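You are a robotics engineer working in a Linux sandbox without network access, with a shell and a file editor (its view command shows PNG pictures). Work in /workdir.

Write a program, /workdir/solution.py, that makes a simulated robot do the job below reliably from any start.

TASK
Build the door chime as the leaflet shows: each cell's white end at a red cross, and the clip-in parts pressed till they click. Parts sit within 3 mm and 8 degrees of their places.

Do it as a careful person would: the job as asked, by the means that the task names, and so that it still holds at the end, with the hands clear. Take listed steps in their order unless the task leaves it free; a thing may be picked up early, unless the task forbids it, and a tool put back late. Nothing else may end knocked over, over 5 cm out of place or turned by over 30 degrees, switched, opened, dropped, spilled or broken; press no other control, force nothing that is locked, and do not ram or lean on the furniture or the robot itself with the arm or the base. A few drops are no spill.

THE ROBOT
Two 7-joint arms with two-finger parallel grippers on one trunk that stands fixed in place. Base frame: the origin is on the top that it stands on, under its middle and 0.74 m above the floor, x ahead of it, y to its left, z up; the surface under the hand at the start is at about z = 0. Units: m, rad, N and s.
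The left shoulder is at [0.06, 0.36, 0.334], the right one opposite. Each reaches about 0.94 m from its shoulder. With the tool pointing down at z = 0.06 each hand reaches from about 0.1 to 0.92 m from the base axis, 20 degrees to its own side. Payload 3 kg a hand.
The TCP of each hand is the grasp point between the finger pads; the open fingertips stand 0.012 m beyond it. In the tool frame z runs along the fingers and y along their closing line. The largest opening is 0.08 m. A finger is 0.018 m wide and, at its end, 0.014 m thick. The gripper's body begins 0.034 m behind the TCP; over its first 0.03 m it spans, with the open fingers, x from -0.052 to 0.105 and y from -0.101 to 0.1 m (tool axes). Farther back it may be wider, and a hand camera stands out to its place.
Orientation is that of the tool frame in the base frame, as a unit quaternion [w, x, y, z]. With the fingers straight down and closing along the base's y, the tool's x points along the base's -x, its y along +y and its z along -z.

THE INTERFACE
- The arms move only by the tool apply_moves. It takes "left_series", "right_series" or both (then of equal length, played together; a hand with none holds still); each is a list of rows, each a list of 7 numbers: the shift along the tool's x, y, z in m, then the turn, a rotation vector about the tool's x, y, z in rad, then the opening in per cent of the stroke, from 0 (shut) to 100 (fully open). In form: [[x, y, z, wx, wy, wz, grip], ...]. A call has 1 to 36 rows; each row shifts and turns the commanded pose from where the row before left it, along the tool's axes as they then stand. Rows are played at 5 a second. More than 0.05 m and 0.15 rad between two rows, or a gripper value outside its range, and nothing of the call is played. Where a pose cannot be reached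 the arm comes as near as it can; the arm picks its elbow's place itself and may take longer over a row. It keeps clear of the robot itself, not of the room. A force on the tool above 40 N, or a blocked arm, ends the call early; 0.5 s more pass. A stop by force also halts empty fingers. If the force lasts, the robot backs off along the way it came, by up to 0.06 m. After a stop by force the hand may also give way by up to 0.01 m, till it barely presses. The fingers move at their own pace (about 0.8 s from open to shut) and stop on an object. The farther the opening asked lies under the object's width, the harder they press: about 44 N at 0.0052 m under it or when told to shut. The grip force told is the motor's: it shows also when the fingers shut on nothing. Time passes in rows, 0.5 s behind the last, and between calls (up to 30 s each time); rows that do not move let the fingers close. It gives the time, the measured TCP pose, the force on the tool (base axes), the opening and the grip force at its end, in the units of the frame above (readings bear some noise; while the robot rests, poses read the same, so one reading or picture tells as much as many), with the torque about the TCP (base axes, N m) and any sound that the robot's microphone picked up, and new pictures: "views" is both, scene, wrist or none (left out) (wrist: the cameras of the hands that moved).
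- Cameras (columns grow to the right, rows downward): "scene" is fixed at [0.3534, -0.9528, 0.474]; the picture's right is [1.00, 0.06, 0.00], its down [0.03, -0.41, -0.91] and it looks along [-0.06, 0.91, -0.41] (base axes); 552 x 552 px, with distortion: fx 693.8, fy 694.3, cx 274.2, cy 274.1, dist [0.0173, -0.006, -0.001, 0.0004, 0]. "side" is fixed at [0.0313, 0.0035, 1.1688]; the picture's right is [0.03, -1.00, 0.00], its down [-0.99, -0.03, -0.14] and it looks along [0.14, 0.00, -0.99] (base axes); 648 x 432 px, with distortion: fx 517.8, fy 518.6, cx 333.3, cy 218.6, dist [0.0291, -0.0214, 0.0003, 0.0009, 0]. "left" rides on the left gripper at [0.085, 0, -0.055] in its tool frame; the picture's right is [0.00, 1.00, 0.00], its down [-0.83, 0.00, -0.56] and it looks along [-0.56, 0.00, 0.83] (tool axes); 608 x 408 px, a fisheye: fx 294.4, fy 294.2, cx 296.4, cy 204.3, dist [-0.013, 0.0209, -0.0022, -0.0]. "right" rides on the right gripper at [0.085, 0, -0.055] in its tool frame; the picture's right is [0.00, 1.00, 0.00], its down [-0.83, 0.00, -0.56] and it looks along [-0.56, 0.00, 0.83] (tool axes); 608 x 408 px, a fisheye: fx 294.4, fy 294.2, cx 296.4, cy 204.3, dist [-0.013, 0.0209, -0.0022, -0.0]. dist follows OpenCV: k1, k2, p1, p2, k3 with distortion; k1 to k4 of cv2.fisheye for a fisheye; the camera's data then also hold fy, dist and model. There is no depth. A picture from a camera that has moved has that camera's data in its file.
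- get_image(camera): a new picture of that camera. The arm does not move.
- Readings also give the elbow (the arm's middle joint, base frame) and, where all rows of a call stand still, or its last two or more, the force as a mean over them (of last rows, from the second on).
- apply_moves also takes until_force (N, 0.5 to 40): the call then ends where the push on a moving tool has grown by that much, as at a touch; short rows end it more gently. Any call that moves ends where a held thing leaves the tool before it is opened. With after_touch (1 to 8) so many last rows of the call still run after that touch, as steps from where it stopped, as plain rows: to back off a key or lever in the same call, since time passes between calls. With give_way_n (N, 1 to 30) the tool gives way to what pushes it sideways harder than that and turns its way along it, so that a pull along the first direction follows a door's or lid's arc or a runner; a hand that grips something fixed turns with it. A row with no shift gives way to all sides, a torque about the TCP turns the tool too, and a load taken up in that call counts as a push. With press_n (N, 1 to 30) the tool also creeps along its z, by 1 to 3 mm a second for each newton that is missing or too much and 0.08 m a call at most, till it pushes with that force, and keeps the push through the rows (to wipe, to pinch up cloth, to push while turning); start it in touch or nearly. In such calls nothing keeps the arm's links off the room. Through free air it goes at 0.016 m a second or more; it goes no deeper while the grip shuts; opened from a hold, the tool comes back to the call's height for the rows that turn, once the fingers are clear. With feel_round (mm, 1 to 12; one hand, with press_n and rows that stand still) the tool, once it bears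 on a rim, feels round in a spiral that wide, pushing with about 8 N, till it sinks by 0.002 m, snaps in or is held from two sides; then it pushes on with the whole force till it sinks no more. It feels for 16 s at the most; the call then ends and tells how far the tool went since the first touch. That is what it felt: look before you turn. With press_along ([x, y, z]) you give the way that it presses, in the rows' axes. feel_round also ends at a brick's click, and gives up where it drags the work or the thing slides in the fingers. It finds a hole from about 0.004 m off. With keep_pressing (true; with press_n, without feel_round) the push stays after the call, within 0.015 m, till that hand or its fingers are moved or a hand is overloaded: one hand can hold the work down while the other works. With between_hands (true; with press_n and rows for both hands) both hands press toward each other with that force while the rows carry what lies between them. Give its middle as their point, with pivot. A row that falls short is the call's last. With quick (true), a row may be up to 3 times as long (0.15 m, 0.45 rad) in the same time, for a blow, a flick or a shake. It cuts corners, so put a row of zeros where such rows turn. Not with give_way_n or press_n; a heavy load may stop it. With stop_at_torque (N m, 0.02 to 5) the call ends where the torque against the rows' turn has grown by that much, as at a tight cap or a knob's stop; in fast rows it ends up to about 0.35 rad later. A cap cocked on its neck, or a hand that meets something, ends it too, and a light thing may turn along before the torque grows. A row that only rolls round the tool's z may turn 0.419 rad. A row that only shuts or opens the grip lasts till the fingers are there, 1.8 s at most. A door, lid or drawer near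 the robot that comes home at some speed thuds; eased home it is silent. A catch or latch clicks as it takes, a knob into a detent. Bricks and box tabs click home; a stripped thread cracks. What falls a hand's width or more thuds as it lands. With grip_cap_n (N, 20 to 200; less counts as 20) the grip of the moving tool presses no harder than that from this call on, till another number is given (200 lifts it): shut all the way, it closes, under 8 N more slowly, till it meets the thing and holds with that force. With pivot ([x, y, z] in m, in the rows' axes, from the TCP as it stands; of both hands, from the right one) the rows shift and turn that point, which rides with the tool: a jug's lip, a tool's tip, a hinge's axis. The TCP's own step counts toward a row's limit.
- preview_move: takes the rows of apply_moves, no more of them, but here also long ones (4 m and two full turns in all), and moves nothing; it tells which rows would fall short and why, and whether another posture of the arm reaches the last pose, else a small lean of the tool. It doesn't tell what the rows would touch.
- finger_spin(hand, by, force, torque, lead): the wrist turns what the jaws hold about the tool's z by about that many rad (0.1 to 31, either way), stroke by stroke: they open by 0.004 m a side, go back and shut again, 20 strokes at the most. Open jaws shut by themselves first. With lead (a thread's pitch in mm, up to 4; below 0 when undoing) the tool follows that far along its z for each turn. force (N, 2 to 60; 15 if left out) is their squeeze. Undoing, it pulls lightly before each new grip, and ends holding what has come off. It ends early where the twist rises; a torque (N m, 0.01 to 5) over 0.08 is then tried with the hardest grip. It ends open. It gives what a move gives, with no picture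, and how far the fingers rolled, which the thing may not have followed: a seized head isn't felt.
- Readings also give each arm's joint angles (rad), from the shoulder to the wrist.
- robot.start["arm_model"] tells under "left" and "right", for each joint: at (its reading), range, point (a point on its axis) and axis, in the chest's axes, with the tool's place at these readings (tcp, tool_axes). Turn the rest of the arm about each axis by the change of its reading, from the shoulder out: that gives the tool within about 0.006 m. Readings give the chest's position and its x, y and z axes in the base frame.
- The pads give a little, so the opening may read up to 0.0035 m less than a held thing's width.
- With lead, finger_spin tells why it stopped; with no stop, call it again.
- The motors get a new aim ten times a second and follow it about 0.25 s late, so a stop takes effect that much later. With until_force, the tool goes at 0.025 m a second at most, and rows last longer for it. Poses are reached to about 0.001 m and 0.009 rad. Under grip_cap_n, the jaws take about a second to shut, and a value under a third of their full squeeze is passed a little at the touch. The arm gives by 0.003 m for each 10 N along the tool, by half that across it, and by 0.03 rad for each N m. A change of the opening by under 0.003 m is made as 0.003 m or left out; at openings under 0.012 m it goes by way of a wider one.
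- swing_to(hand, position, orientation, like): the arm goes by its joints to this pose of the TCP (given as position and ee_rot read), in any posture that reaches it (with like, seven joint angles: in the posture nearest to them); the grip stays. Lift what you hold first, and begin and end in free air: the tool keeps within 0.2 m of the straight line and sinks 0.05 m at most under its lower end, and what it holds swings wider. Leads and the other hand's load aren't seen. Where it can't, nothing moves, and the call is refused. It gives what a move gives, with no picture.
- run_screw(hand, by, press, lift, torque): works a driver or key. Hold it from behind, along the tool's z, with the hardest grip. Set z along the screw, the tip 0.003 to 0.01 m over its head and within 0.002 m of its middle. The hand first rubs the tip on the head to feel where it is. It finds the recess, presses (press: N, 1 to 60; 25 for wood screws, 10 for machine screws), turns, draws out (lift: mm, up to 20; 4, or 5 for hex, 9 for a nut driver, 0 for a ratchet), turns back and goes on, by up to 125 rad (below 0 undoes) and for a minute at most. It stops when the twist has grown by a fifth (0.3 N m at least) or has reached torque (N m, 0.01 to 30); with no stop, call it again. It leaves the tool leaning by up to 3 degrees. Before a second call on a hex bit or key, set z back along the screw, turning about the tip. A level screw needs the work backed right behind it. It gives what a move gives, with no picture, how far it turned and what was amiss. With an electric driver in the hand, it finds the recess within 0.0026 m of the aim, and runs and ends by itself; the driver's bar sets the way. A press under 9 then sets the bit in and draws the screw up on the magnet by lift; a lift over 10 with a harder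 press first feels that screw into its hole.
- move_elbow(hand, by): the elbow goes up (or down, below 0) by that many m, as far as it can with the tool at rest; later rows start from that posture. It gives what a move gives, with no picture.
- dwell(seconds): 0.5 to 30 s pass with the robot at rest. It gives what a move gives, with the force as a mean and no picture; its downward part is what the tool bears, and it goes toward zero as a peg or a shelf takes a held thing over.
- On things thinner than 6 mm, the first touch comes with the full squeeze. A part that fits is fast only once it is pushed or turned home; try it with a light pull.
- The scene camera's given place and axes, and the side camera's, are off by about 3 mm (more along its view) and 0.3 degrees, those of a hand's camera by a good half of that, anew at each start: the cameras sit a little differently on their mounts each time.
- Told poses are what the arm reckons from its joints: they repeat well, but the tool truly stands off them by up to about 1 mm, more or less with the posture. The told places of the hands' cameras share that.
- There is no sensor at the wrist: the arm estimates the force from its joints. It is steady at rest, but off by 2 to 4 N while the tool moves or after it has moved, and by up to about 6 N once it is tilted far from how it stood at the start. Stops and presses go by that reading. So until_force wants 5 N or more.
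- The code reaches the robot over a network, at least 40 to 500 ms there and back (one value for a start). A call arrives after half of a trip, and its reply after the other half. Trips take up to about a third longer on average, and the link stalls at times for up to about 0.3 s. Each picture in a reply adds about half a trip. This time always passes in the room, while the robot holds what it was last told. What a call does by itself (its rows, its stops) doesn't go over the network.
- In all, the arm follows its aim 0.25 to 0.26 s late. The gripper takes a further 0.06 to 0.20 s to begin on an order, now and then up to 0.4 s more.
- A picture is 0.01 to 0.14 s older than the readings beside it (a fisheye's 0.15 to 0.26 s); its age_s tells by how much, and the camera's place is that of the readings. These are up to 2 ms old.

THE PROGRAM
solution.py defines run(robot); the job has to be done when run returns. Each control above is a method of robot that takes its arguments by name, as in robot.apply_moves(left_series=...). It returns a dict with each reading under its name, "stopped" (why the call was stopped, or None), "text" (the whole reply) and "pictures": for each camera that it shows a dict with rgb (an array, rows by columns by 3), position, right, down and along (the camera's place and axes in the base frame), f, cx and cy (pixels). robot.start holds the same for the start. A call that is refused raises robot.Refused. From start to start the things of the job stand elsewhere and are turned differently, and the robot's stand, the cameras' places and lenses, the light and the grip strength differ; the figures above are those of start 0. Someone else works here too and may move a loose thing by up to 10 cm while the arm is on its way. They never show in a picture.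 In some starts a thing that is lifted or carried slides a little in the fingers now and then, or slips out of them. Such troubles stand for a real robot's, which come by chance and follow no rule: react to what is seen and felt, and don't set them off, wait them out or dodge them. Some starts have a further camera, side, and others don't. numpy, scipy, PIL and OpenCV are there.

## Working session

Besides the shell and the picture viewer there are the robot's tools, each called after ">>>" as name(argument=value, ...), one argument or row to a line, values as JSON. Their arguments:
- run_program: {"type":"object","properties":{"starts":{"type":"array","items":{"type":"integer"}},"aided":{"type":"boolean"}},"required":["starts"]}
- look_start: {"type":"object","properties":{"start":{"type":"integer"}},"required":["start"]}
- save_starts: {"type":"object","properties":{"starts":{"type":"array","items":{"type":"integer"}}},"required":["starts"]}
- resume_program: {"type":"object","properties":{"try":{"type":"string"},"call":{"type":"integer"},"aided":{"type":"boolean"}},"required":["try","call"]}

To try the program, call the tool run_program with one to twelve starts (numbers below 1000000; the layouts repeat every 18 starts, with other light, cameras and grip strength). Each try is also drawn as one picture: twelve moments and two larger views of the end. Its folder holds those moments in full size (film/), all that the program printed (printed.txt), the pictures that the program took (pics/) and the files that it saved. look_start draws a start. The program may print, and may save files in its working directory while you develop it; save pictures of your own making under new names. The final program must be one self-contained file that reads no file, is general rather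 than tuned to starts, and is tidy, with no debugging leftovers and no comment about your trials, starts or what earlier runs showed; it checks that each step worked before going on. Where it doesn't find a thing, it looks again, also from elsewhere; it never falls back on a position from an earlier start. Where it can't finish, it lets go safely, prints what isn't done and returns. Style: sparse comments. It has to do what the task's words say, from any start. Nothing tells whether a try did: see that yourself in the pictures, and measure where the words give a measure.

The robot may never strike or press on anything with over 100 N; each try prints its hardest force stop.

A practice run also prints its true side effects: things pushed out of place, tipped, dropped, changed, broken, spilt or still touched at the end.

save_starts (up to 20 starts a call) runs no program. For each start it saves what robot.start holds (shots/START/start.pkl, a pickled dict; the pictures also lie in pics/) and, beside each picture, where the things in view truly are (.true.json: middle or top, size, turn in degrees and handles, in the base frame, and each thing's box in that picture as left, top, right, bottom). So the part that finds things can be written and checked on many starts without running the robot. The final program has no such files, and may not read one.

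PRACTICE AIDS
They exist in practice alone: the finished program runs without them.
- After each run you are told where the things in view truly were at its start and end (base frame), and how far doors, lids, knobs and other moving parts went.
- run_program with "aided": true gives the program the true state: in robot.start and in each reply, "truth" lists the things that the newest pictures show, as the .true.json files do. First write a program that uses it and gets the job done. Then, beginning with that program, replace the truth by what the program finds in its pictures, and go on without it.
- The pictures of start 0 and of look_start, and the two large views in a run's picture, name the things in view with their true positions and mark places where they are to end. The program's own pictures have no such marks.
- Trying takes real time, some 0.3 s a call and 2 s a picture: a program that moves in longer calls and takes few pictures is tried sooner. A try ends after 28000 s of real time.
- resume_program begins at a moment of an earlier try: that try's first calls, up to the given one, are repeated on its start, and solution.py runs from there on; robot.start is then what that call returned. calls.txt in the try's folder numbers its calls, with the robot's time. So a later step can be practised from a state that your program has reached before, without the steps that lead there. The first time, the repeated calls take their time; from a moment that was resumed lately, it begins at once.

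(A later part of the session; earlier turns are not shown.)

View /workdir/v/side0.png

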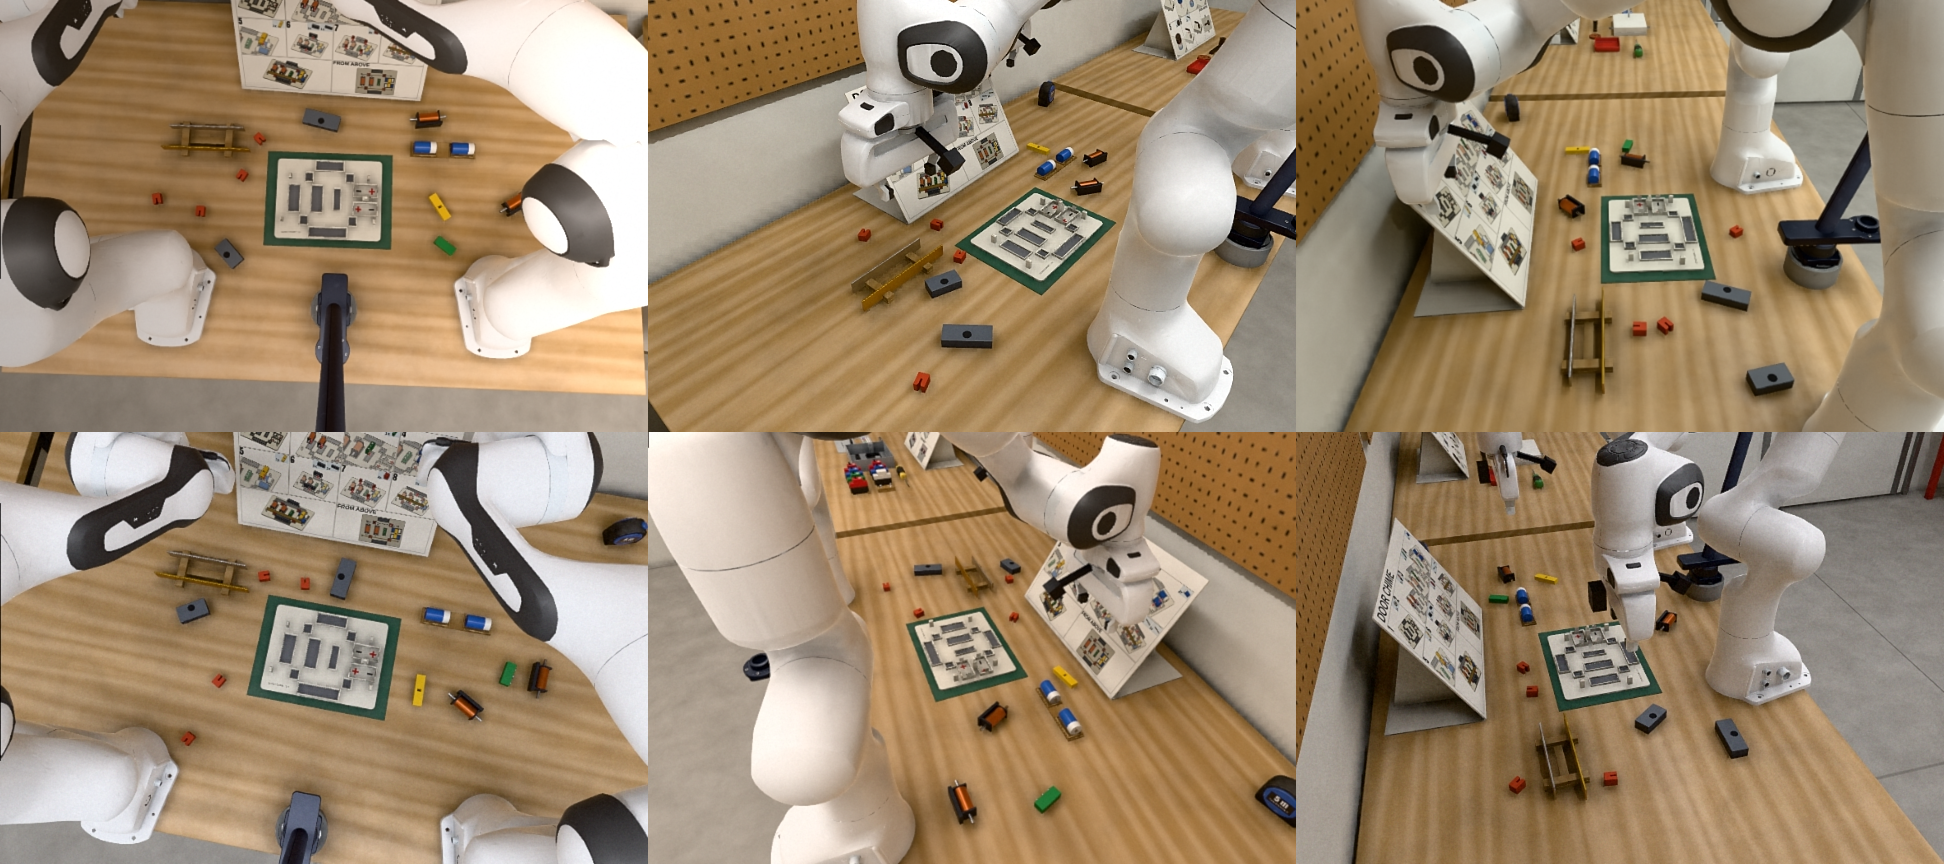

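View /workdir/v/side1.png

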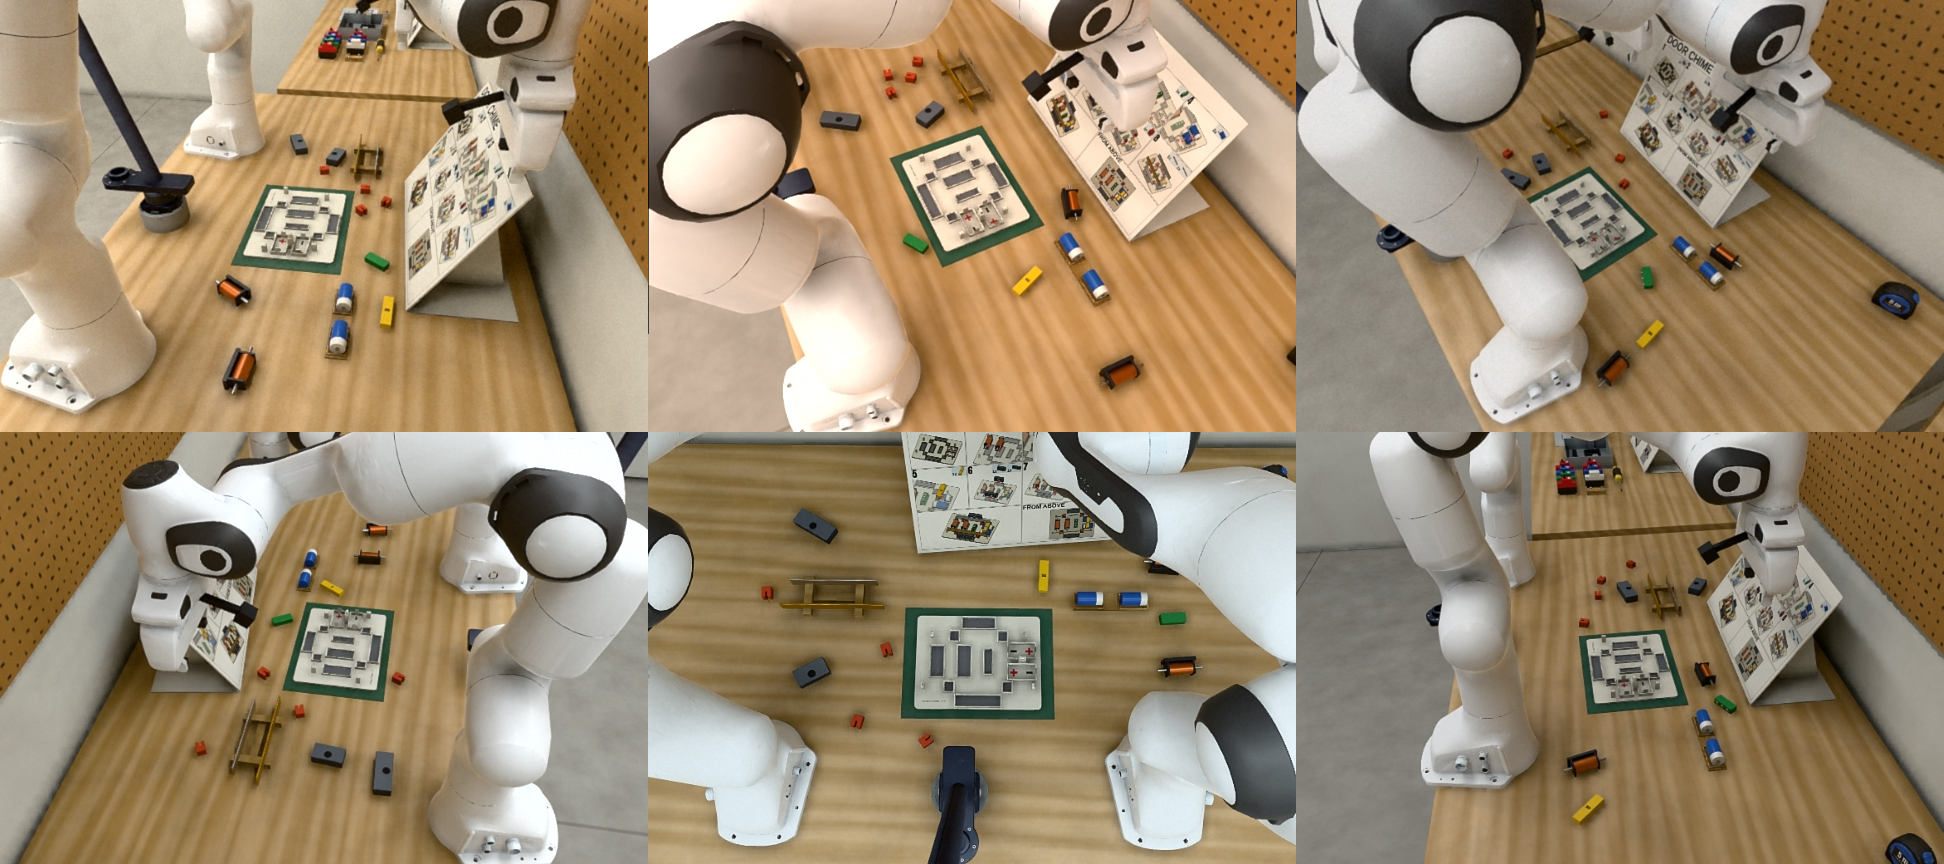

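View /workdir/v/side2.png

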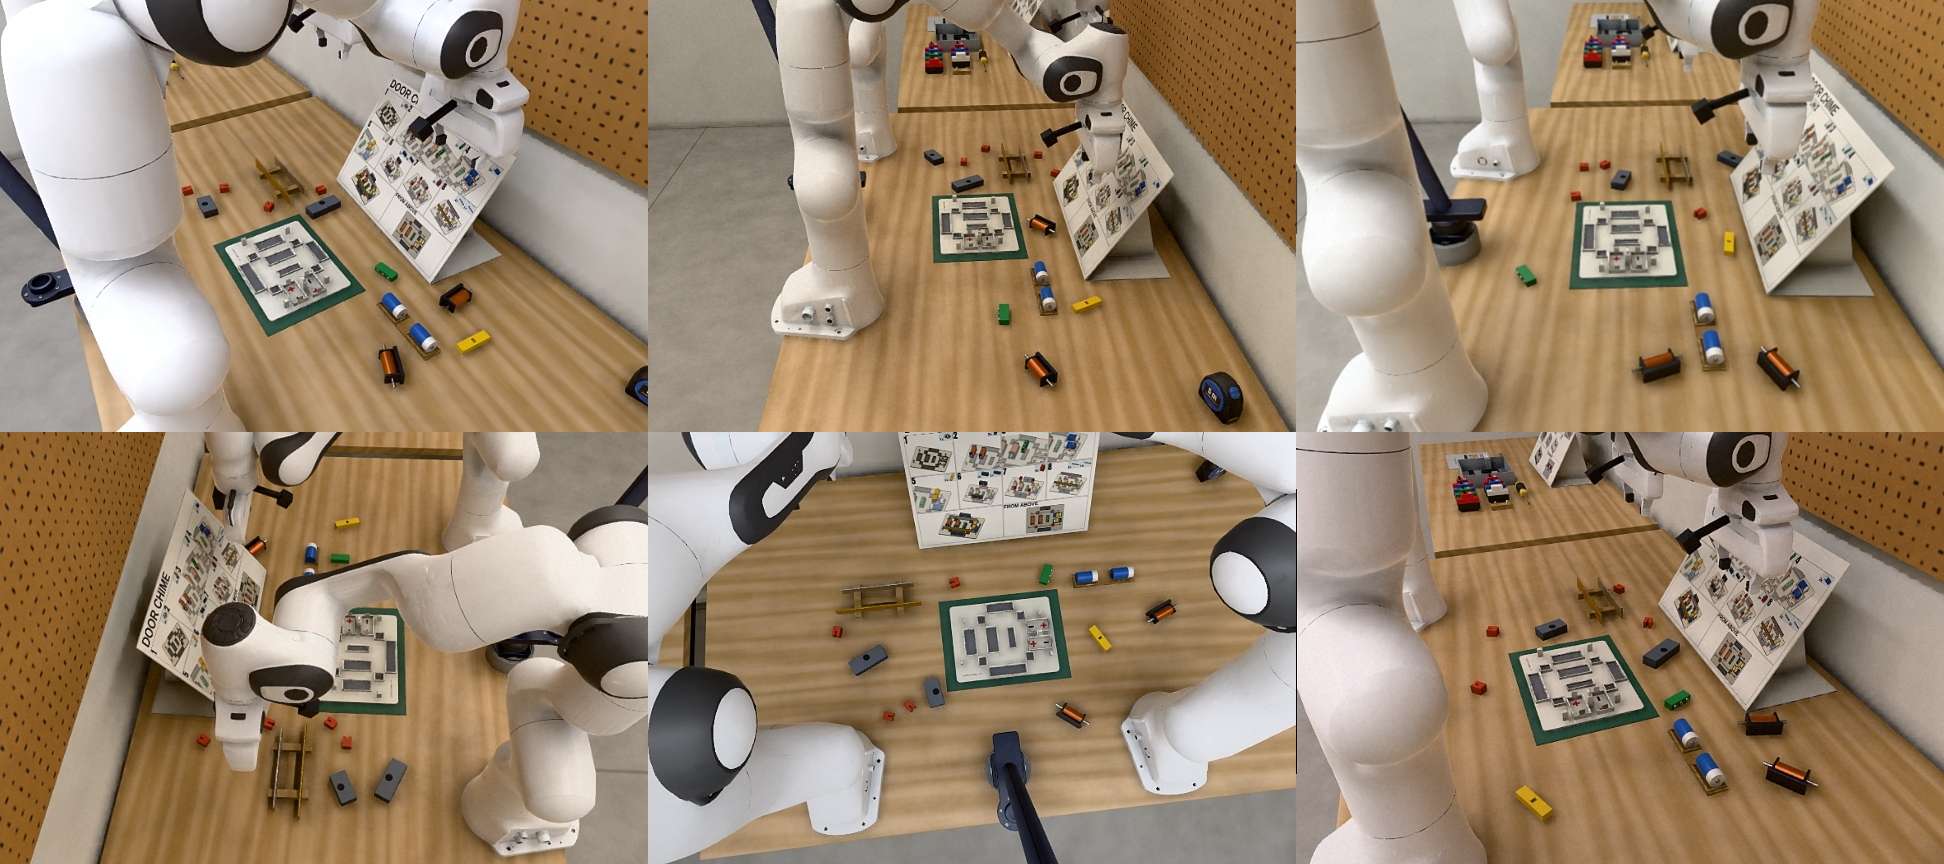

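```bash
cd /workdir; cat > truth.py <<'E'
import json,glob
def things(s):
    out={}
    for f in glob.glob(f'shots/{s}/pics/*.true.json'):
        for t in json.load(open(f))['things']:
            out[(t['name'],tuple(t['centre']))]=t
    return sorted(out.values(),key=lambda t:t['name'])
if __name__=='__main__':
    from collections import defaultdict
    D=defaultdict(list)
    for s in range(18):
        for t in things(s): D[t['name']].append((s,t))
    for n,l in D.items():
        print(n,set(tuple(t['size']) for s,t in l),set((t['tilt'],tuple(t['foot_top_z'])) for s,t in l), len(l))
        print('   ',' '.join(f"{s}:({t['centre'][0]:.2f},{t['centre'][1]:.2f},{t['yaw']:.0f})" for s,t in l))
E
python3 truth.py
```

```text
bar mount {(0.016, 0.018, 0.023)} {(90, (0.0, 0.016))} 72
    0:(0.38,0.18,45) 0:(0.29,0.22,-30) 0:(0.21,0.31,-2) 0:(0.23,0.41,13) 1:(0.62,0.47,116) 1:(0.42,0.39,108) 1:(0.53,0.34,12) 1:(0.27,0.64,-66) 2:(0.12,-0.12,34) 2:(0.45,-0.09,30) 2:(0.34,0.13,177) 2:(0.29,0.13,-52) 3:(0.13,0.26,-29) 3:(0.49,0.09,-169) 3:(0.25,0.23,150) 3:(0.49,0.18,109) 4:(0.22,0.34,-92) 4:(0.57,0.26,-90) 4:(0.51,0.08,43) 4:(0.28,0.19,-163) 5:(0.51,0.21,-58) 5:(0.40,0.57,-9) 5:(0.50,0.30,168) 5:(0.56,0.54,41) 6:(0.43,0.17,-176) 6:(0.43,0.08,131) 6:(0.32,0.24,15) 6:(0.48,0.12,71) 7:(0.36,0.27,-38) 7:(0.30,0.24,92) 7:(0.32,0.30,-99) 7:(0.40,0.31,-33) 8:(0.44,-0.10,14) 8:(0.48,-0.02,-65) 8:(0.56,0.17,-21) 8:(0.25,0.18,-163) 9:(0.58,0.29,117) 9:(0.41,0.17,109) 9:(0.50,0.08,-30) 9:(0.21,0.05,-26) 10:(0.27,0.15,18) 10:(0.38,0.39,6) 10:(0.09,0.07,126) 10:(0.13,0.19,-15) 11:(0.30,0.19,-90) 11:(0.25,0.06,-20) 11:(0.32,0.27,-122) 11:(0.41,0.36,132) 12:(0.34,0.25,165) 12:(0.25,0.29,-4) 12:(0.55,0.11,-3) 12:(0.40,0.12,-141) 13:(0.33,0.24,-97) 13:(0.56,0.27,-16) 13:(0.40,0.32,155) 13:(0.59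,0.15,143) 14:(0.51,0.10,35) 14:(0.23,0.18,8) 14:(0.25,0.32,-178) 14:(0.30,0.33,-134) 15:(0.53,0.20,-19) 15:(0.36,0.24,90) 15:(0.66,0.25,154) 15:(0.40,0.19,146) 16:(0.16,0.20,41) 16:(0.45,0.07,-76) 16:(0.35,0.36,-14) 16:(0.14,0.25,71) 17:(0.54,0.30,-70) 17:(0.17,0.01,-46) 17:(0.22,0.20,-25) 17:(0.55,0.12,58)
cell strap {(0.018, 0.064, 0.012)} {(0, (0.0, 0.012))} 18
    0:(0.23,-0.23,124) 1:(0.56,-0.08,-86) 2:(0.47,-0.49,-89) 3:(0.31,-0.18,-89) 4:(0.53,-0.16,-168) 5:(0.40,-0.17,49) 6:(0.50,-0.21,176) 7:(0.36,-0.32,111) 8:(0.23,-0.46,-80) 9:(0.40,-0.23,-122) 10:(0.42,-0.16,-94) 11:(0.22,-0.53,-47) 12:(0.55,-0.43,88) 13:(0.55,-0.40,113) 14:(0.55,-0.01,167) 15:(0.38,-0.40,-73) 16:(0.27,-0.25,-61) 17:(0.21,-0.30,26)
chime cell {(0.026, 0.026, 0.05)} {(90, (0.002, 0.031))} 36
    0:(0.37,-0.20,180) 0:(0.37,-0.28,180) 1:(0.47,0.00,180) 1:(0.47,-0.08,180) 2:(0.42,-0.35,180) 2:(0.42,-0.43,180) 3:(0.47,-0.20,180) 3:(0.47,-0.28,180) 4:(0.47,-0.20,180) 4:(0.47,-0.28,180) 5:(0.47,0.00,180) 5:(0.47,-0.08,180) 6:(0.42,-0.20,180) 6:(0.42,-0.28,180) 7:(0.47,-0.30,180) 7:(0.47,-0.38,180) 8:(0.42,-0.35,180) 8:(0.42,-0.43,180) 9:(0.47,-0.25,180) 9:(0.47,-0.33,180) 10:(0.37,-0.25,180) 10:(0.37,-0.33,180) 11:(0.47,-0.35,180) 11:(0.47,-0.43,180) 12:(0.47,-0.30,180) 12:(0.47,-0.38,180) 13:(0.47,-0.30,180) 13:(0.47,-0.38,180) 14:(0.47,-0.20,180) 14:(0.47,-0.28,180) 15:(0.47,-0.20,180) 15:(0.47,-0.28,180) 16:(0.42,-0.25,180) 16:(0.42,-0.33,180) 17:(0.47,-0.25,180) 17:(0.47,-0.33,180)
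door chime leaflet {(0.42, 0.193, 0.265)} {(0, (0.0, 0.265))} 18
    0:(0.59,0.02,-92) 1:(0.68,0.17,-89) 2:(0.65,-0.13,-87) 3:(0.70,0.05,-90) 4:(0.68,-0.04,-88) 5:(0.68,0.14,-93) 6:(0.62,0.01,-89) 7:(0.68,-0.12,-90) 8:(0.63,-0.14,-95) 9:(0.67,-0.06,-81) 10:(0.58,-0.11,-85) 11:(0.68,-0.09,-91) 12:(0.69,-0.08,-94) 13:(0.66,-0.10,-91) 14:(0.70,0.05,-93) 15:(0.69,-0.02,-92) 16:(0.64,-0.06,-90) 17:(0.70,-0.01,-91)
long resonator {(0.084, 0.02, 0.034)} {(90, (0.0, 0.02))} 18
    0:(0.43,0.04,-103) 1:(0.27,0.53,-141) 2:(0.18,0.07,-23) 3:(0.52,0.01,173) 4:(0.36,0.39,165) 5:(0.15,0.54,-91) 6:(0.23,0.36,113) 7:(0.17,0.20,-34) 8:(0.22,0.09,-64) 9:(0.22,0.30,-88) 10:(0.53,0.30,-121) 11:(0.38,0.20,102) 12:(0.51,0.05,-175) 13:(0.33,0.11,26) 14:(0.63,0.33,-48) 15:(0.27,0.32,64) 16:(0.28,0.29,115) 17:(0.53,-0.00,31)
long tone bar {(0.2, 0.003, 0.026)} {(0, (0.006, 0.032))} 18
    0:(0.35,0.30,-90) 1:(0.45,0.51,-90) 2:(0.40,0.15,-90) 3:(0.45,0.30,-90) 4:(0.45,0.30,-90) 5:(0.45,0.51,-90) 6:(0.40,0.30,-90) 7:(0.45,0.20,-90) 8:(0.40,0.15,-90) 9:(0.45,0.26,-90) 10:(0.35,0.26,-90) 11:(0.45,0.15,-90) 12:(0.45,0.20,-90) 13:(0.45,0.20,-90) 14:(0.45,0.30,-90) 15:(0.45,0.30,-90) 16:(0.40,0.26,-90) 17:(0.45,0.26,-90)
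short resonator {(0.062, 0.02, 0.034)} {(90, (0.0, 0.02))} 18
    0:(0.11,0.24,-137) 1:(0.39,0.47,-111) 2:(0.15,0.24,-169) 3:(0.39,0.31,122) 4:(0.60,0.32,104) 5:(0.28,0.44,-143) 6:(0.34,0.30,-105) 7:(0.36,0.14,-154) 8:(0.30,0.09,-103) 9:(0.33,0.27,175) 10:(0.22,0.29,-61) 11:(0.58,0.20,-123) 12:(0.27,0.20,-93) 13:(0.24,0.27,-60) 14:(0.34,0.25,71) 15:(0.37,0.34,115) 16:(0.18,0.14,10) 17:(0.34,0.17,18)
short tone bar {(0.17, 0.003, 0.026)} {(0, (0.006, 0.032))} 18
    0:(0.40,0.30,-90) 1:(0.50,0.51,-90) 2:(0.45,0.15,-90) 3:(0.50,0.30,-90) 4:(0.50,0.30,-90) 5:(0.50,0.51,-90) 6:(0.45,0.30,-90) 7:(0.50,0.20,-90) 8:(0.45,0.15,-90) 9:(0.50,0.26,-90) 10:(0.40,0.26,-90) 11:(0.50,0.15,-90) 12:(0.50,0.20,-90) 13:(0.50,0.20,-90) 14:(0.50,0.30,-90) 15:(0.50,0.30,-90) 16:(0.45,0.26,-90) 17:(0.50,0.26,-90)
striker coil {(0.024, 0.084, 0.033)} {(90, (0.0, 0.024))} 36
    0:(0.44,-0.20,7) 0:(0.25,-0.40,33) 1:(0.41,-0.13,-13) 1:(0.35,0.01,-35) 2:(0.47,-0.22,41) 2:(0.32,-0.42,-114) 3:(0.38,-0.42,-95) 3:(0.29,-0.28,150) 4:(0.33,-0.21,-62) 4:(0.21,-0.37,2) 5:(0.15,0.12,138) 5:(0.50,-0.22,-170) 6:(0.22,-0.20,-121) 6:(0.28,-0.36,-3) 7:(0.53,-0.21,-21) 7:(0.42,-0.54,-91) 8:(0.48,-0.42,7) 8:(0.13,-0.47,-81) 9:(0.32,-0.36,-87) 9:(0.31,-0.50,103) 10:(0.24,-0.41,-175) 10:(0.45,-0.40,-4) 11:(0.51,-0.19,5) 11:(0.22,-0.42,-74) 12:(0.59,-0.34,-84) 12:(0.39,-0.40,156) 13:(0.43,-0.57,-154) 13:(0.51,-0.11,-138) 14:(0.38,-0.31,108) 14:(0.56,-0.32,26) 15:(0.62,-0.30,141) 15:(0.52,-0.08,143) 16:(0.10,-0.16,-38) 16:(0.32,-0.41,-157) 17:(0.58,-0.38,37) 17:(0.61,-0.26,73)
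terminal block {(0.014, 0.048, 0.022)} {(90, (0.0, 0.014))} 18
    0:(0.15,-0.24,-36) 1:(0.21,-0.23,-37) 2:(0.33,-0.50,-16) 3:(0.38,-0.36,-102) 4:(0.35,-0.41,111) 5:(0.53,-0.10,-112) 6:(0.47,-0.08,57) 7:(0.21,-0.16,33) 8:(0.31,-0.35,150) 9:(0.50,-0.10,-61) 10:(0.34,-0.41,4) 11:(0.53,-0.29,-148) 12:(0.52,-0.21,-168) 13:(0.38,-0.41,175) 14:(0.15,-0.09,-148) 15:(0.40,-0.28,-92) 16:(0.44,-0.15,-114) 17:(0.50,-0.15,-70)
chime back plate {(0.24, 0.184, 0.041)} {(0, (0.002, 0.043))} 14
    1:(0.34,0.22,-90) 3:(0.34,0.02,-90) 4:(0.34,0.02,-90) 5:(0.34,0.22,-90) 7:(0.34,-0.08,-90) 8:(0.29,-0.13,-90) 9:(0.34,-0.03,-90) 10:(0.24,-0.03,-90) 11:(0.34,-0.13,-90) 12:(0.34,-0.08,-90) 13:(0.34,-0.08,-90) 14:(0.34,0.02,-90) 15:(0.34,0.02,-90) 17:(0.34,-0.03,-90)
```

>>> look_start(
  start=10,
)

```text
clock: 0.0
left_position: [0.6374, 0.2245, 0.2977]
left_ee_rot: [0.0, 0.001, 1.0, 0.001]
left_ft_force: [0.0, 0.0, 0.0]
left_ft_torque: [0.0, 0.0, 0.0]
left_width: 0.08
left_grip_force: 0.1
left_joint angles: [0.161, 0.166, 0.073, 1.948, -0.016, 1.03, 0.239]
left_elbow: [0.1911, 0.333, 0.6321]
right_position: [0.4779, -0.2101, 0.3014]
right_ee_rot: [0.0, 0.0, 1.0, 0.0]
right_ft_force: [0.0, 0.0, 0.0]
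right_ft_torque: [0.0, 0.0, 0.0]
right_width: 0.08
right_grip_force: 0.1
right_joint angles: [-0.175, -0.312, 0.501, 2.45, 0.18, 0.974, 0.204]
right_elbow: [0.0389, -0.316, 0.657]
chest position: [0.0001, 0.0001, 0.3341]
chest axes: [[1.0, 0.0, 0.0], [0.0, 1.0, 0.0], [0.0, 0.0, 1.0]]
pictures: runs/002_start10/pics/000_scene.png, runs/002_start10/pics/000_right.png, runs/002_start10/pics/000_left.png, runs/002_start10/pics/000_side.png
```

View /workdir/runs/002_start10/pics/000_side.png

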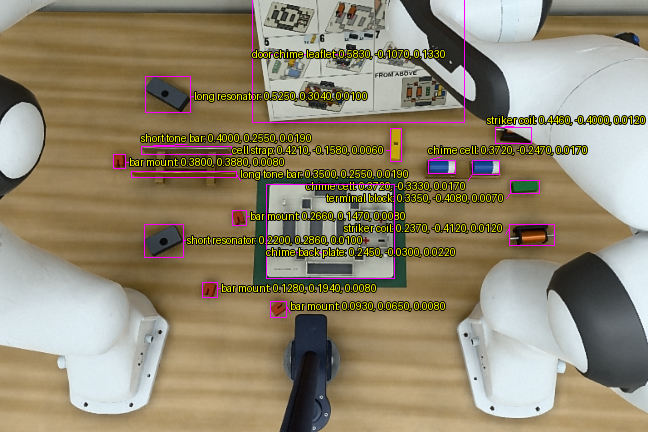

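```bash
cd /workdir; grep -h -o '{"name": "chime back plate[^}]*}' shots/10/pics/*.true.json; ls runs/*; python3 -c "
import pickle
for s in range(18):
    d=pickle.load(open(f'shots/{s}/start.pkl','rb'))
    print(s, d['left_joint angles'], d['right_joint angles'], d['pictures']['left']['cx'],d['pictures']['right']['cx'],d['pictures']['right']['f'],d['pictures']['right']['dist'])
"
```

```text
{"name": "chime back plate", "centre": [0.245, -0.03, 0.022], "size": [0.24, 0.184, 0.041], "yaw": -90.0, "tilt": 0, "foot_top_z": [0.002, 0.043]}
{"name": "chime back plate", "centre": [0.245, -0.03, 0.022], "size": [0.24, 0.184, 0.041], "yaw": -90.0, "tilt": 0, "foot_top_z": [0.002, 0.043], "box": [333, -133, 587, 51]}
{"name": "chime back plate", "centre": [0.245, -0.03, 0.022], "size": [0.24, 0.184, 0.041], "yaw": -90.0, "tilt": 0, "foot_top_z": [0.002, 0.043], "box": [293, 279, 407, 338]}
{"name": "chime back plate", "centre": [0.245, -0.03, 0.022], "size": [0.24, 0.184, 0.041], "yaw": -90.0, "tilt": 0, "foot_top_z": [0.002, 0.043], "box": [266, 184, 394, 278]}
pics
0 [-0.182, -0.278, -0.002, 2.384, 0.0, 1.033, -0.183] [0.482, 0.12, 0.089, 1.902, -0.014, 1.117, 0.576] 296.4 296.4 294.4 [-0.013   0.0209 -0.0022 -0.    ]
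1 [-0.412, -0.396, 0.03, 2.717, 0.016, 0.819, -0.396] [0.49, 0.478, 0.103, 1.637, -0.056, 1.028, 0.611] 296.4 296.4 294.4 [-0.013   0.0209 -0.0022 -0.    ]
2 [0.384, 0.347, 0.103, 1.789, -0.042, 1.009, 0.504] [-0.152, -0.356, 0.0, 2.429, 0.0, 1.07, -0.152] 296.4 296.4 294.4 [-0.013   0.0209 -0.0022 -0.    ]
3 [0.072, -0.061, 0.037, 2.367, 0.003, 0.834, 0.106] [0.255, -0.01, 0.08, 2.058, -0.002, 1.094, 0.335] 296.4 296.4 294.4 [-0.013   0.0209 -0.0022 -0.    ]
4 [0.061, 0.08, 0.023, 2.229, -0.002, 0.831, 0.084] [-0.218, -0.068, 0.506, 2.403, 0.045, 0.798, 0.255] 296.4 296.4 294.4 [-0.013   0.0209 -0.0022 -0.    ]
5 [-0.475, -0.644, 0.033, 2.826, 0.026, 0.963, -0.463] [0.679, 0.103, 0.075, 1.962, -0.009, 1.079, 0.757] 296.4 296.4 294.4 [-0.013   0.0209 -0.0022 -0.    ]
6 [0.01, -0.335, 0.021, 2.485, 0.009, 0.991, 0.024] [0.286, 0.307, 0.08, 1.778, -0.028, 1.058, 0.377] 296.4 296.4 294.4 [-0.013   0.0209 -0.0022 -0.    ]
7 [0.159, -0.288, 0.141, 2.36, 0.045, 1.066, 0.272] [0.101, -0.342, 0.169, 2.403, 0.065, 1.077, 0.23] 296.4 296.4 294.4 [-0.013   0.0209 -0.0022 -0.    ]
8 [0.553, 0.15, -0.023, 2.059, 0.005, 0.932, 0.527] [-0.037, -0.271, 0.009, 2.388, 0.003, 1.025, -0.03] 296.4 296.4 294.4 [-0.013   0.0209 -0.0022 -0.    ]
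9 [0.026, -0.223, 0.065, 2.304, 0.017, 1.063, 0.082] [0.154, -0.065, 0.099, 2.384, 0.007, 0.824, 0.244] 296.4 296.4 294.4 [-0.013   0.0209 -0.0022 -0.    ]
10 [0.161, 0.166, 0.073, 1.948, -0.016, 1.03, 0.239] [-0.175, -0.312, 0.501, 2.45, 0.18, 0.974, 0.204] 296.4 296.4 294.4 [-0.013   0.0209 -0.0022 -0.    ]
11 [0.117, 0.119, 0.08, 1.951, -0.01, 1.07, 0.204] [0.023, -0.209, -0.005, 2.283, -0.002, 1.068, 0.019] 296.4 296.4 294.4 [-0.013   0.0209 -0.0022 -0.    ]
12 [0.227, 0.103, 0.106, 1.906, -0.012, 1.134, 0.339] [0.096, 0.065, 0.093, 2.072, -0.007, 1.005, 0.192] 296.4 296.4 294.4 [-0.013   0.0209 -0.0022 -0.    ]
13 [0.152, 0.206, 0.075, 1.796, -0.016, 1.14, 0.23] [0.143, 0.04, 0.094, 2.251, -0.005, 0.85, 0.241] 296.4 296.4 294.4 [-0.013   0.0209 -0.0022 -0.    ]
14 [-0.159, -0.175, 0.019, 2.519, 0.005, 0.798, -0.141] [0.372, 0.035, 0.08, 2.169, -0.003, 0.937, 0.454] 296.4 296.4 294.4 [-0.013   0.0209 -0.0022 -0.    ]
15 [0.0, -0.197, 0.063, 2.45, 0.016, 0.888, 0.051] [0.286, 0.183, 0.072, 2.072, -0.016, 0.887, 0.367] 296.4 296.4 294.4 [-0.013   0.0209 -0.0022 -0.    ]
16 [0.068, -0.178, 0.031, 2.271, 0.007, 1.047, 0.094] [0.304, 0.223, 0.08, 1.754, -0.019, 1.164, 0.389] 296.4 296.4 294.4 [-0.013   0.0209 -0.0022 -0.    ]
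17 [0.215, 0.002, 0.08, 2.285, 0.0, 0.857, 0.295] [0.286, 0.162, 0.086, 2.094, -0.017, 0.887, 0.382] 296.4 296.4 294.4 [-0.013   0.0209 -0.0022 -0.    ]
```

```bash
cd /workdir; cat > lib0.py <<'E'
import numpy as np, cv2, pickle
from scipy.spatial.transform import Rotation as Rot
def quat2R(q): return Rot.from_quat([q[1],q[2],q[3],q[0]]).as_matrix()
def R2quat(R):
    x,y,z,w=Rot.from_matrix(R).as_quat(); return [float(w),float(x),float(y),float(z)]
def rv(v): return Rot.from_rotvec(v).as_matrix()
def Rz(a): return rv([0,0,a])
def Ry(a): return rv([0,a,0])
def Rx(a): return rv([a,0,0])
DOWN=np.diag([-1.,1,-1])
CAM=np.array([0.085,0,-0.055])
class B:
    def __init__(s,robot):
        s.r=robot; s.last=robot.start; s.grip={'left':100,'right':100}; s.n=0
    def pose(s,h): return np.array(s.last[h+'_position']),quat2R(s.last[h+'_ee_rot'])
    def rows(s,p,R,p1,R1,g,step=0.045,turn=0.14):
        w=Rot.from_matrix(R.T@R1).as_rotvec()
        n=max(1,int(np.ceil(max(np.linalg.norm(p1-p)/step,np.linalg.norm(w)/turn))))
        out=[]
        for i in range(n):
            Ri=R@rv(w*i/n)
            out.append([*map(float,Ri.T@(p1-p)/n),*map(float,w/n),g])
        return out
    def move(s,h,p1,R1=None,g=None,step=0.045,turn=0.14,**kw):
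        p,R=s.pose(h)
        if R1 is None: R1=R
        if g is not None: s.grip[h]=g
        rows=s.rows(p,R,np.array(p1,float),R1,s.grip[h],step,turn)
        for i in range(0,len(rows),36):
            s.last=s.r.apply_moves(**{h+'_series':rows[i:i+36]},**kw)
            if s.last['stopped']: break
        p,R=s.pose(h)
        print('move',h,np.round(p1,4),'err mm',np.round((p-p1)*1000,1),'deg',np.round(np.degrees(Rot.from_matrix(R@R1.T).as_rotvec()),2),'F',s.last[h+'_ft_force'],'w',s.last[h+'_width'],'q',s.last[h+'_joint angles'],s.last['stopped'],'t',s.last['clock'])
        return s.last
    def camto(s,h,c,R,**kw):
        return s.move(h,np.array(c)-R@CAM,R,**kw)
    def pic(s,h,name=''):
        r=s.r.get_image(camera=h)
        pickle.dump(r,open(f'p{s.n:03d}_{name}.pkl','wb')); s.n+=1
        return r
E
cat lib0.py > solution.py; cat >> solution.py <<'E'
def run(robot):
    b=B(robot)
    print([m for m in dir(robot) if not m.startswith('_')])
    h='right'
    b.move(h,[0.40,-0.10,0.35],DOWN)
    print(b.last['text'])
    # leaflet of start 3: centre .70,.05,.133
    n=np.array([-0.81,0,0.59]); u=np.array([0.59,0,0.81]); c=np.array([0.70,0.05,0.133])
    R=Ry(np.radians(-30))@DOWN
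    b.camto(h,c+n*0.27,R); r=b.pic(h,'all'); print(r.keys(), r['text'])
    for v in (0.09,0.0,-0.08):
        for y in (-0.15,-0.05,0.05,0.15) if v!=0 else (0.15,0.05,-0.05,-0.15):
            b.camto(h,c+n*0.135+u*v+[0,y,0],R); b.pic(h,'leaf')
    b.move(h,[0.40,0.02,0.25],DOWN)
    R=Ry(np.radians(34))@DOWN
    b.camto(h,[0.34,0.02,0.26],R); b.pic(h,'plate')
    for dx in (-0.045,0.045):
        for dy in (-0.07,0,0.07):
            b.camto(h,[0.34+dx,0.02+dy,0.15],R); b.pic(h,'plate')
    for x,y in [(0.31,-0.18),(0.47,-0.24),(0.38,-0.36),(0.38,-0.42),(0.29,-0.28)]:
        b.move(h,[x,y,0.07],DOWN); b.pic(h,'part')
    b.move(h,[0.4,-0.4,0.3],DOWN)
    h='left'
    b.move(h,[0.45,0.3,0.25],DOWN)
    for x,y in [(0.45,0.30),(0.39,0.31),(0.25,0.23),(0.49,0.18),(0.49,0.09),(0.50,0.01)]:
        b.move(h,[x,y,0.07],DOWN); b.pic(h,'part')
E
```

```text
(no output)
```

>>> run_program(
  starts=[3],
  aided=true,
)

```text
start 3: the program ran to its end; ended at 64 s after 66 calls; force stops 0; side effects: none; picture: runs/003_start3/film.png
truly, at the start (base frame, m): long tone bar middle [0.45, 0.305, 0.019], turned -90.0 degrees; short tone bar middle [0.5, 0.305, 0.019], turned -90.0 degrees; chime cell middle [0.472, -0.197, 0.017], turned 180.0 degrees; chime cell middle [0.472, -0.283, 0.017], turned 180.0 degrees; bar mount middle [0.127, 0.261, 0.008], turned -29.0 degrees; bar mount middle [0.491, 0.091, 0.008], turned -169.0 degrees; bar mount middle [0.253, 0.226, 0.008], turned 150.0 degrees; bar mount middle [0.491, 0.181, 0.008], turned 109.0 degrees; long resonator middle [0.516, 0.013, 0.01], turned 173.0 degrees; short resonator middle [0.387, 0.312, 0.01], turned 122.0 degrees; striker coil middle [0.379, -0.423, 0.012], turned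 -95.0 degrees; striker coil middle [0.295, -0.282, 0.012], turned 150.0 degrees; terminal block middle [0.376, -0.36, 0.007], turned -102.0 degrees; cell strap middle [0.309, -0.184, 0.006], turned -89.0 degrees; door chime leaflet middle [0.696, 0.052, 0.133], turned -90.0 degrees; chime back plate middle [0.345, 0.02, 0.022], turned -90.0 degrees
truly, at the end (base frame, m): long tone bar middle [0.45, 0.305, 0.019], turned -90.0 degrees; short tone bar middle [0.5, 0.305, 0.019], turned -90.0 degrees; chime cell middle [0.472, -0.197, 0.017], turned 180.0 degrees; chime cell middle [0.472, -0.283, 0.017], turned 180.0 degrees; bar mount middle [0.127, 0.261, 0.008], turned -29.0 degrees; bar mount middle [0.491, 0.091, 0.008], turned -169.0 degrees; bar mount middle [0.253, 0.226, 0.008], turned 150.0 degrees; bar mount middle [0.491, 0.181, 0.008], turned 109.0 degrees; long resonator middle [0.516, 0.013, 0.01], turned 173.0 degrees; short resonator middle [0.387, 0.312, 0.01], turned 122.0 degrees; striker coil middle [0.379, -0.423, 0.012], turned -95.0 degrees; striker coil middle [0.295, -0.282, 0.012], turned 150.0 degrees; terminal block middle [0.376, -0.36, 0.007], turned -102.0 degrees; cell strap middle [0.309, -0.184, 0.006], turned -89.0 degrees; chime back plate middle [0.345, 0.02, 0.022], turned -90.0 degrees; door chime leaflet middle [0.696, 0.052, 0.133], turned -90.0 degrees
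0.02   0.0569] err mm [ 1.9 -1.8  0.8] deg [ 0.11 -0.03 -0.03] F [-1.0, 0.0, -1.0] w 0.08 q [0.094, 0.747, 0.63, 1.925, -0.056, 1.059, 0.728] None t 34.9
move right [0.4247 0.09   0.0569] err mm [-0.3  0.4 -0.7] deg [-0.11 -0.03  0.03] F [0.4, 0.1, -0.3] w 0.08 q [0.222, 0.869, 0.637, 1.723, -0.079, 1.117, 0.827] None t 36.1
move right [ 0.31 -0.18  0.07] err mm [-1.2  1.3 -0.3] deg [ 0.    0.11 -0.23] F [-1.5, -1.3, -0.3] w 0.08 q [-0.052, 0.035, 0.632, 2.99, -0.157, 0.126, 0.74] None t 39.2
move right [ 0.47 -0.24  0.07] err mm [ 0.   0.  -0.4] deg [ 0.   -0.23 -0.11] F [-0.5, 0.4, -0.6] w 0.08 q [-0.229, 0.264, 0.438, 2.616, -0.382, 0.302, 0.564] None t 41.6
move right [ 0.38 -0.36  0.07] err mm [ 0.9 -0.3  0.5] deg [-0.11  0.11  0.11] F [0.0, -0.1, -0.4] w 0.08 q [-0.527, 0.054, 0.475, 2.95, -0.182, 0.148, 0.126] None t 43.9
move right [ 0.38 -0.42  0.07] err mm [-0.2  0.1 -1. ] deg [0.34 0.23 0.23] F [0.1, 1.2, 0.6] w 0.08 q [-0.639, 0.068, 0.407, 2.936, -0.155, 0.15, -0.084] None t 45.1
move right [ 0.29 -0.28  0.07] err mm [1.2 0.7 0. ] deg [ 0.   -0.34 -0.34] F [0.4, 0.2, 0.6] w 0.08 q [2.372, 0.759, -1.457, 3.033, 1.574, 0.749, -0.607] None t 49.8
move right [ 0.4 -0.4  0.3] err mm [-107.6  119.7 -228.4] deg [ 0.   -0.11 -0.34] F [-0.5, 0.3, 0.1] w 0.08 q [2.379, 0.808, -1.463, 3.033, 1.574, 0.801, -0.607] None t 50.8
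move left [0.45 0.3  0.25] err mm [-0.1 -0.2  1. ] deg [ 0.   -0.34  0.  ] F [-0.1, 0.0, 1.1] w 0.08 q [0.096, -0.354, 0.059, 2.674, 0.028, 0.813, 0.134] None t 52.0
move left [0.45 0.3  0.07] err mm [-1.1  0.1 -1. ] deg [0.   0.46 0.  ] F [0.7, 0.4, 1.9] w 0.08 q [0.087, 0.176, 0.058, 2.728, -0.037, 0.248, 0.18] None t 53.7
move left [0.39 0.31 0.07] err mm [0.  0.1 0.6] deg [ 0.   -0.11  0.11] F [0.7, -0.9, 1.4] w 0.08 q [0.08, 0.068, 0.061, 2.916, -0.028, 0.155, 0.171] None t 54.9
move left [0.25 0.23 0.07] err mm [24.2 13.5 -0.3] deg [ 0.11 -0.23  0.11] F [0.8, 0.3, 1.0] w 0.08 q [2.538, 0.764, -1.457, 3.035, 1.573, 0.756, -0.449] None t 59.2
move left [0.49 0.18 0.07] err mm [ 0.4  0.1 -1.3] deg [ 0.    0.57 -0.11] F [0.4, 0.6, 2.0] w 0.08 q [1.74, 0.97, -1.232, 2.377, 1.321, 0.939, -0.449] None t 61.0
move left [0.49 0.09 0.07] err mm [-0.7 -1.2 -0.6] deg [ 0.   -0.11  0.11] F [0.9, 1.9, 1.9] w 0.08 q [1.813, 1.004, -1.201, 2.251, 1.293, 0.956, -0.239] None t 62.4
move left [0.5  0.01 0.07] err mm [-0.5 -0.4  0.4] deg [ 0.   -0.11  0.  ] F [-0.5, 0.1, 1.6] w 0.08 q [1.798, 1.059, -1.168, 2.066, 1.25, 1.005, -0.068] None t 63.6
```

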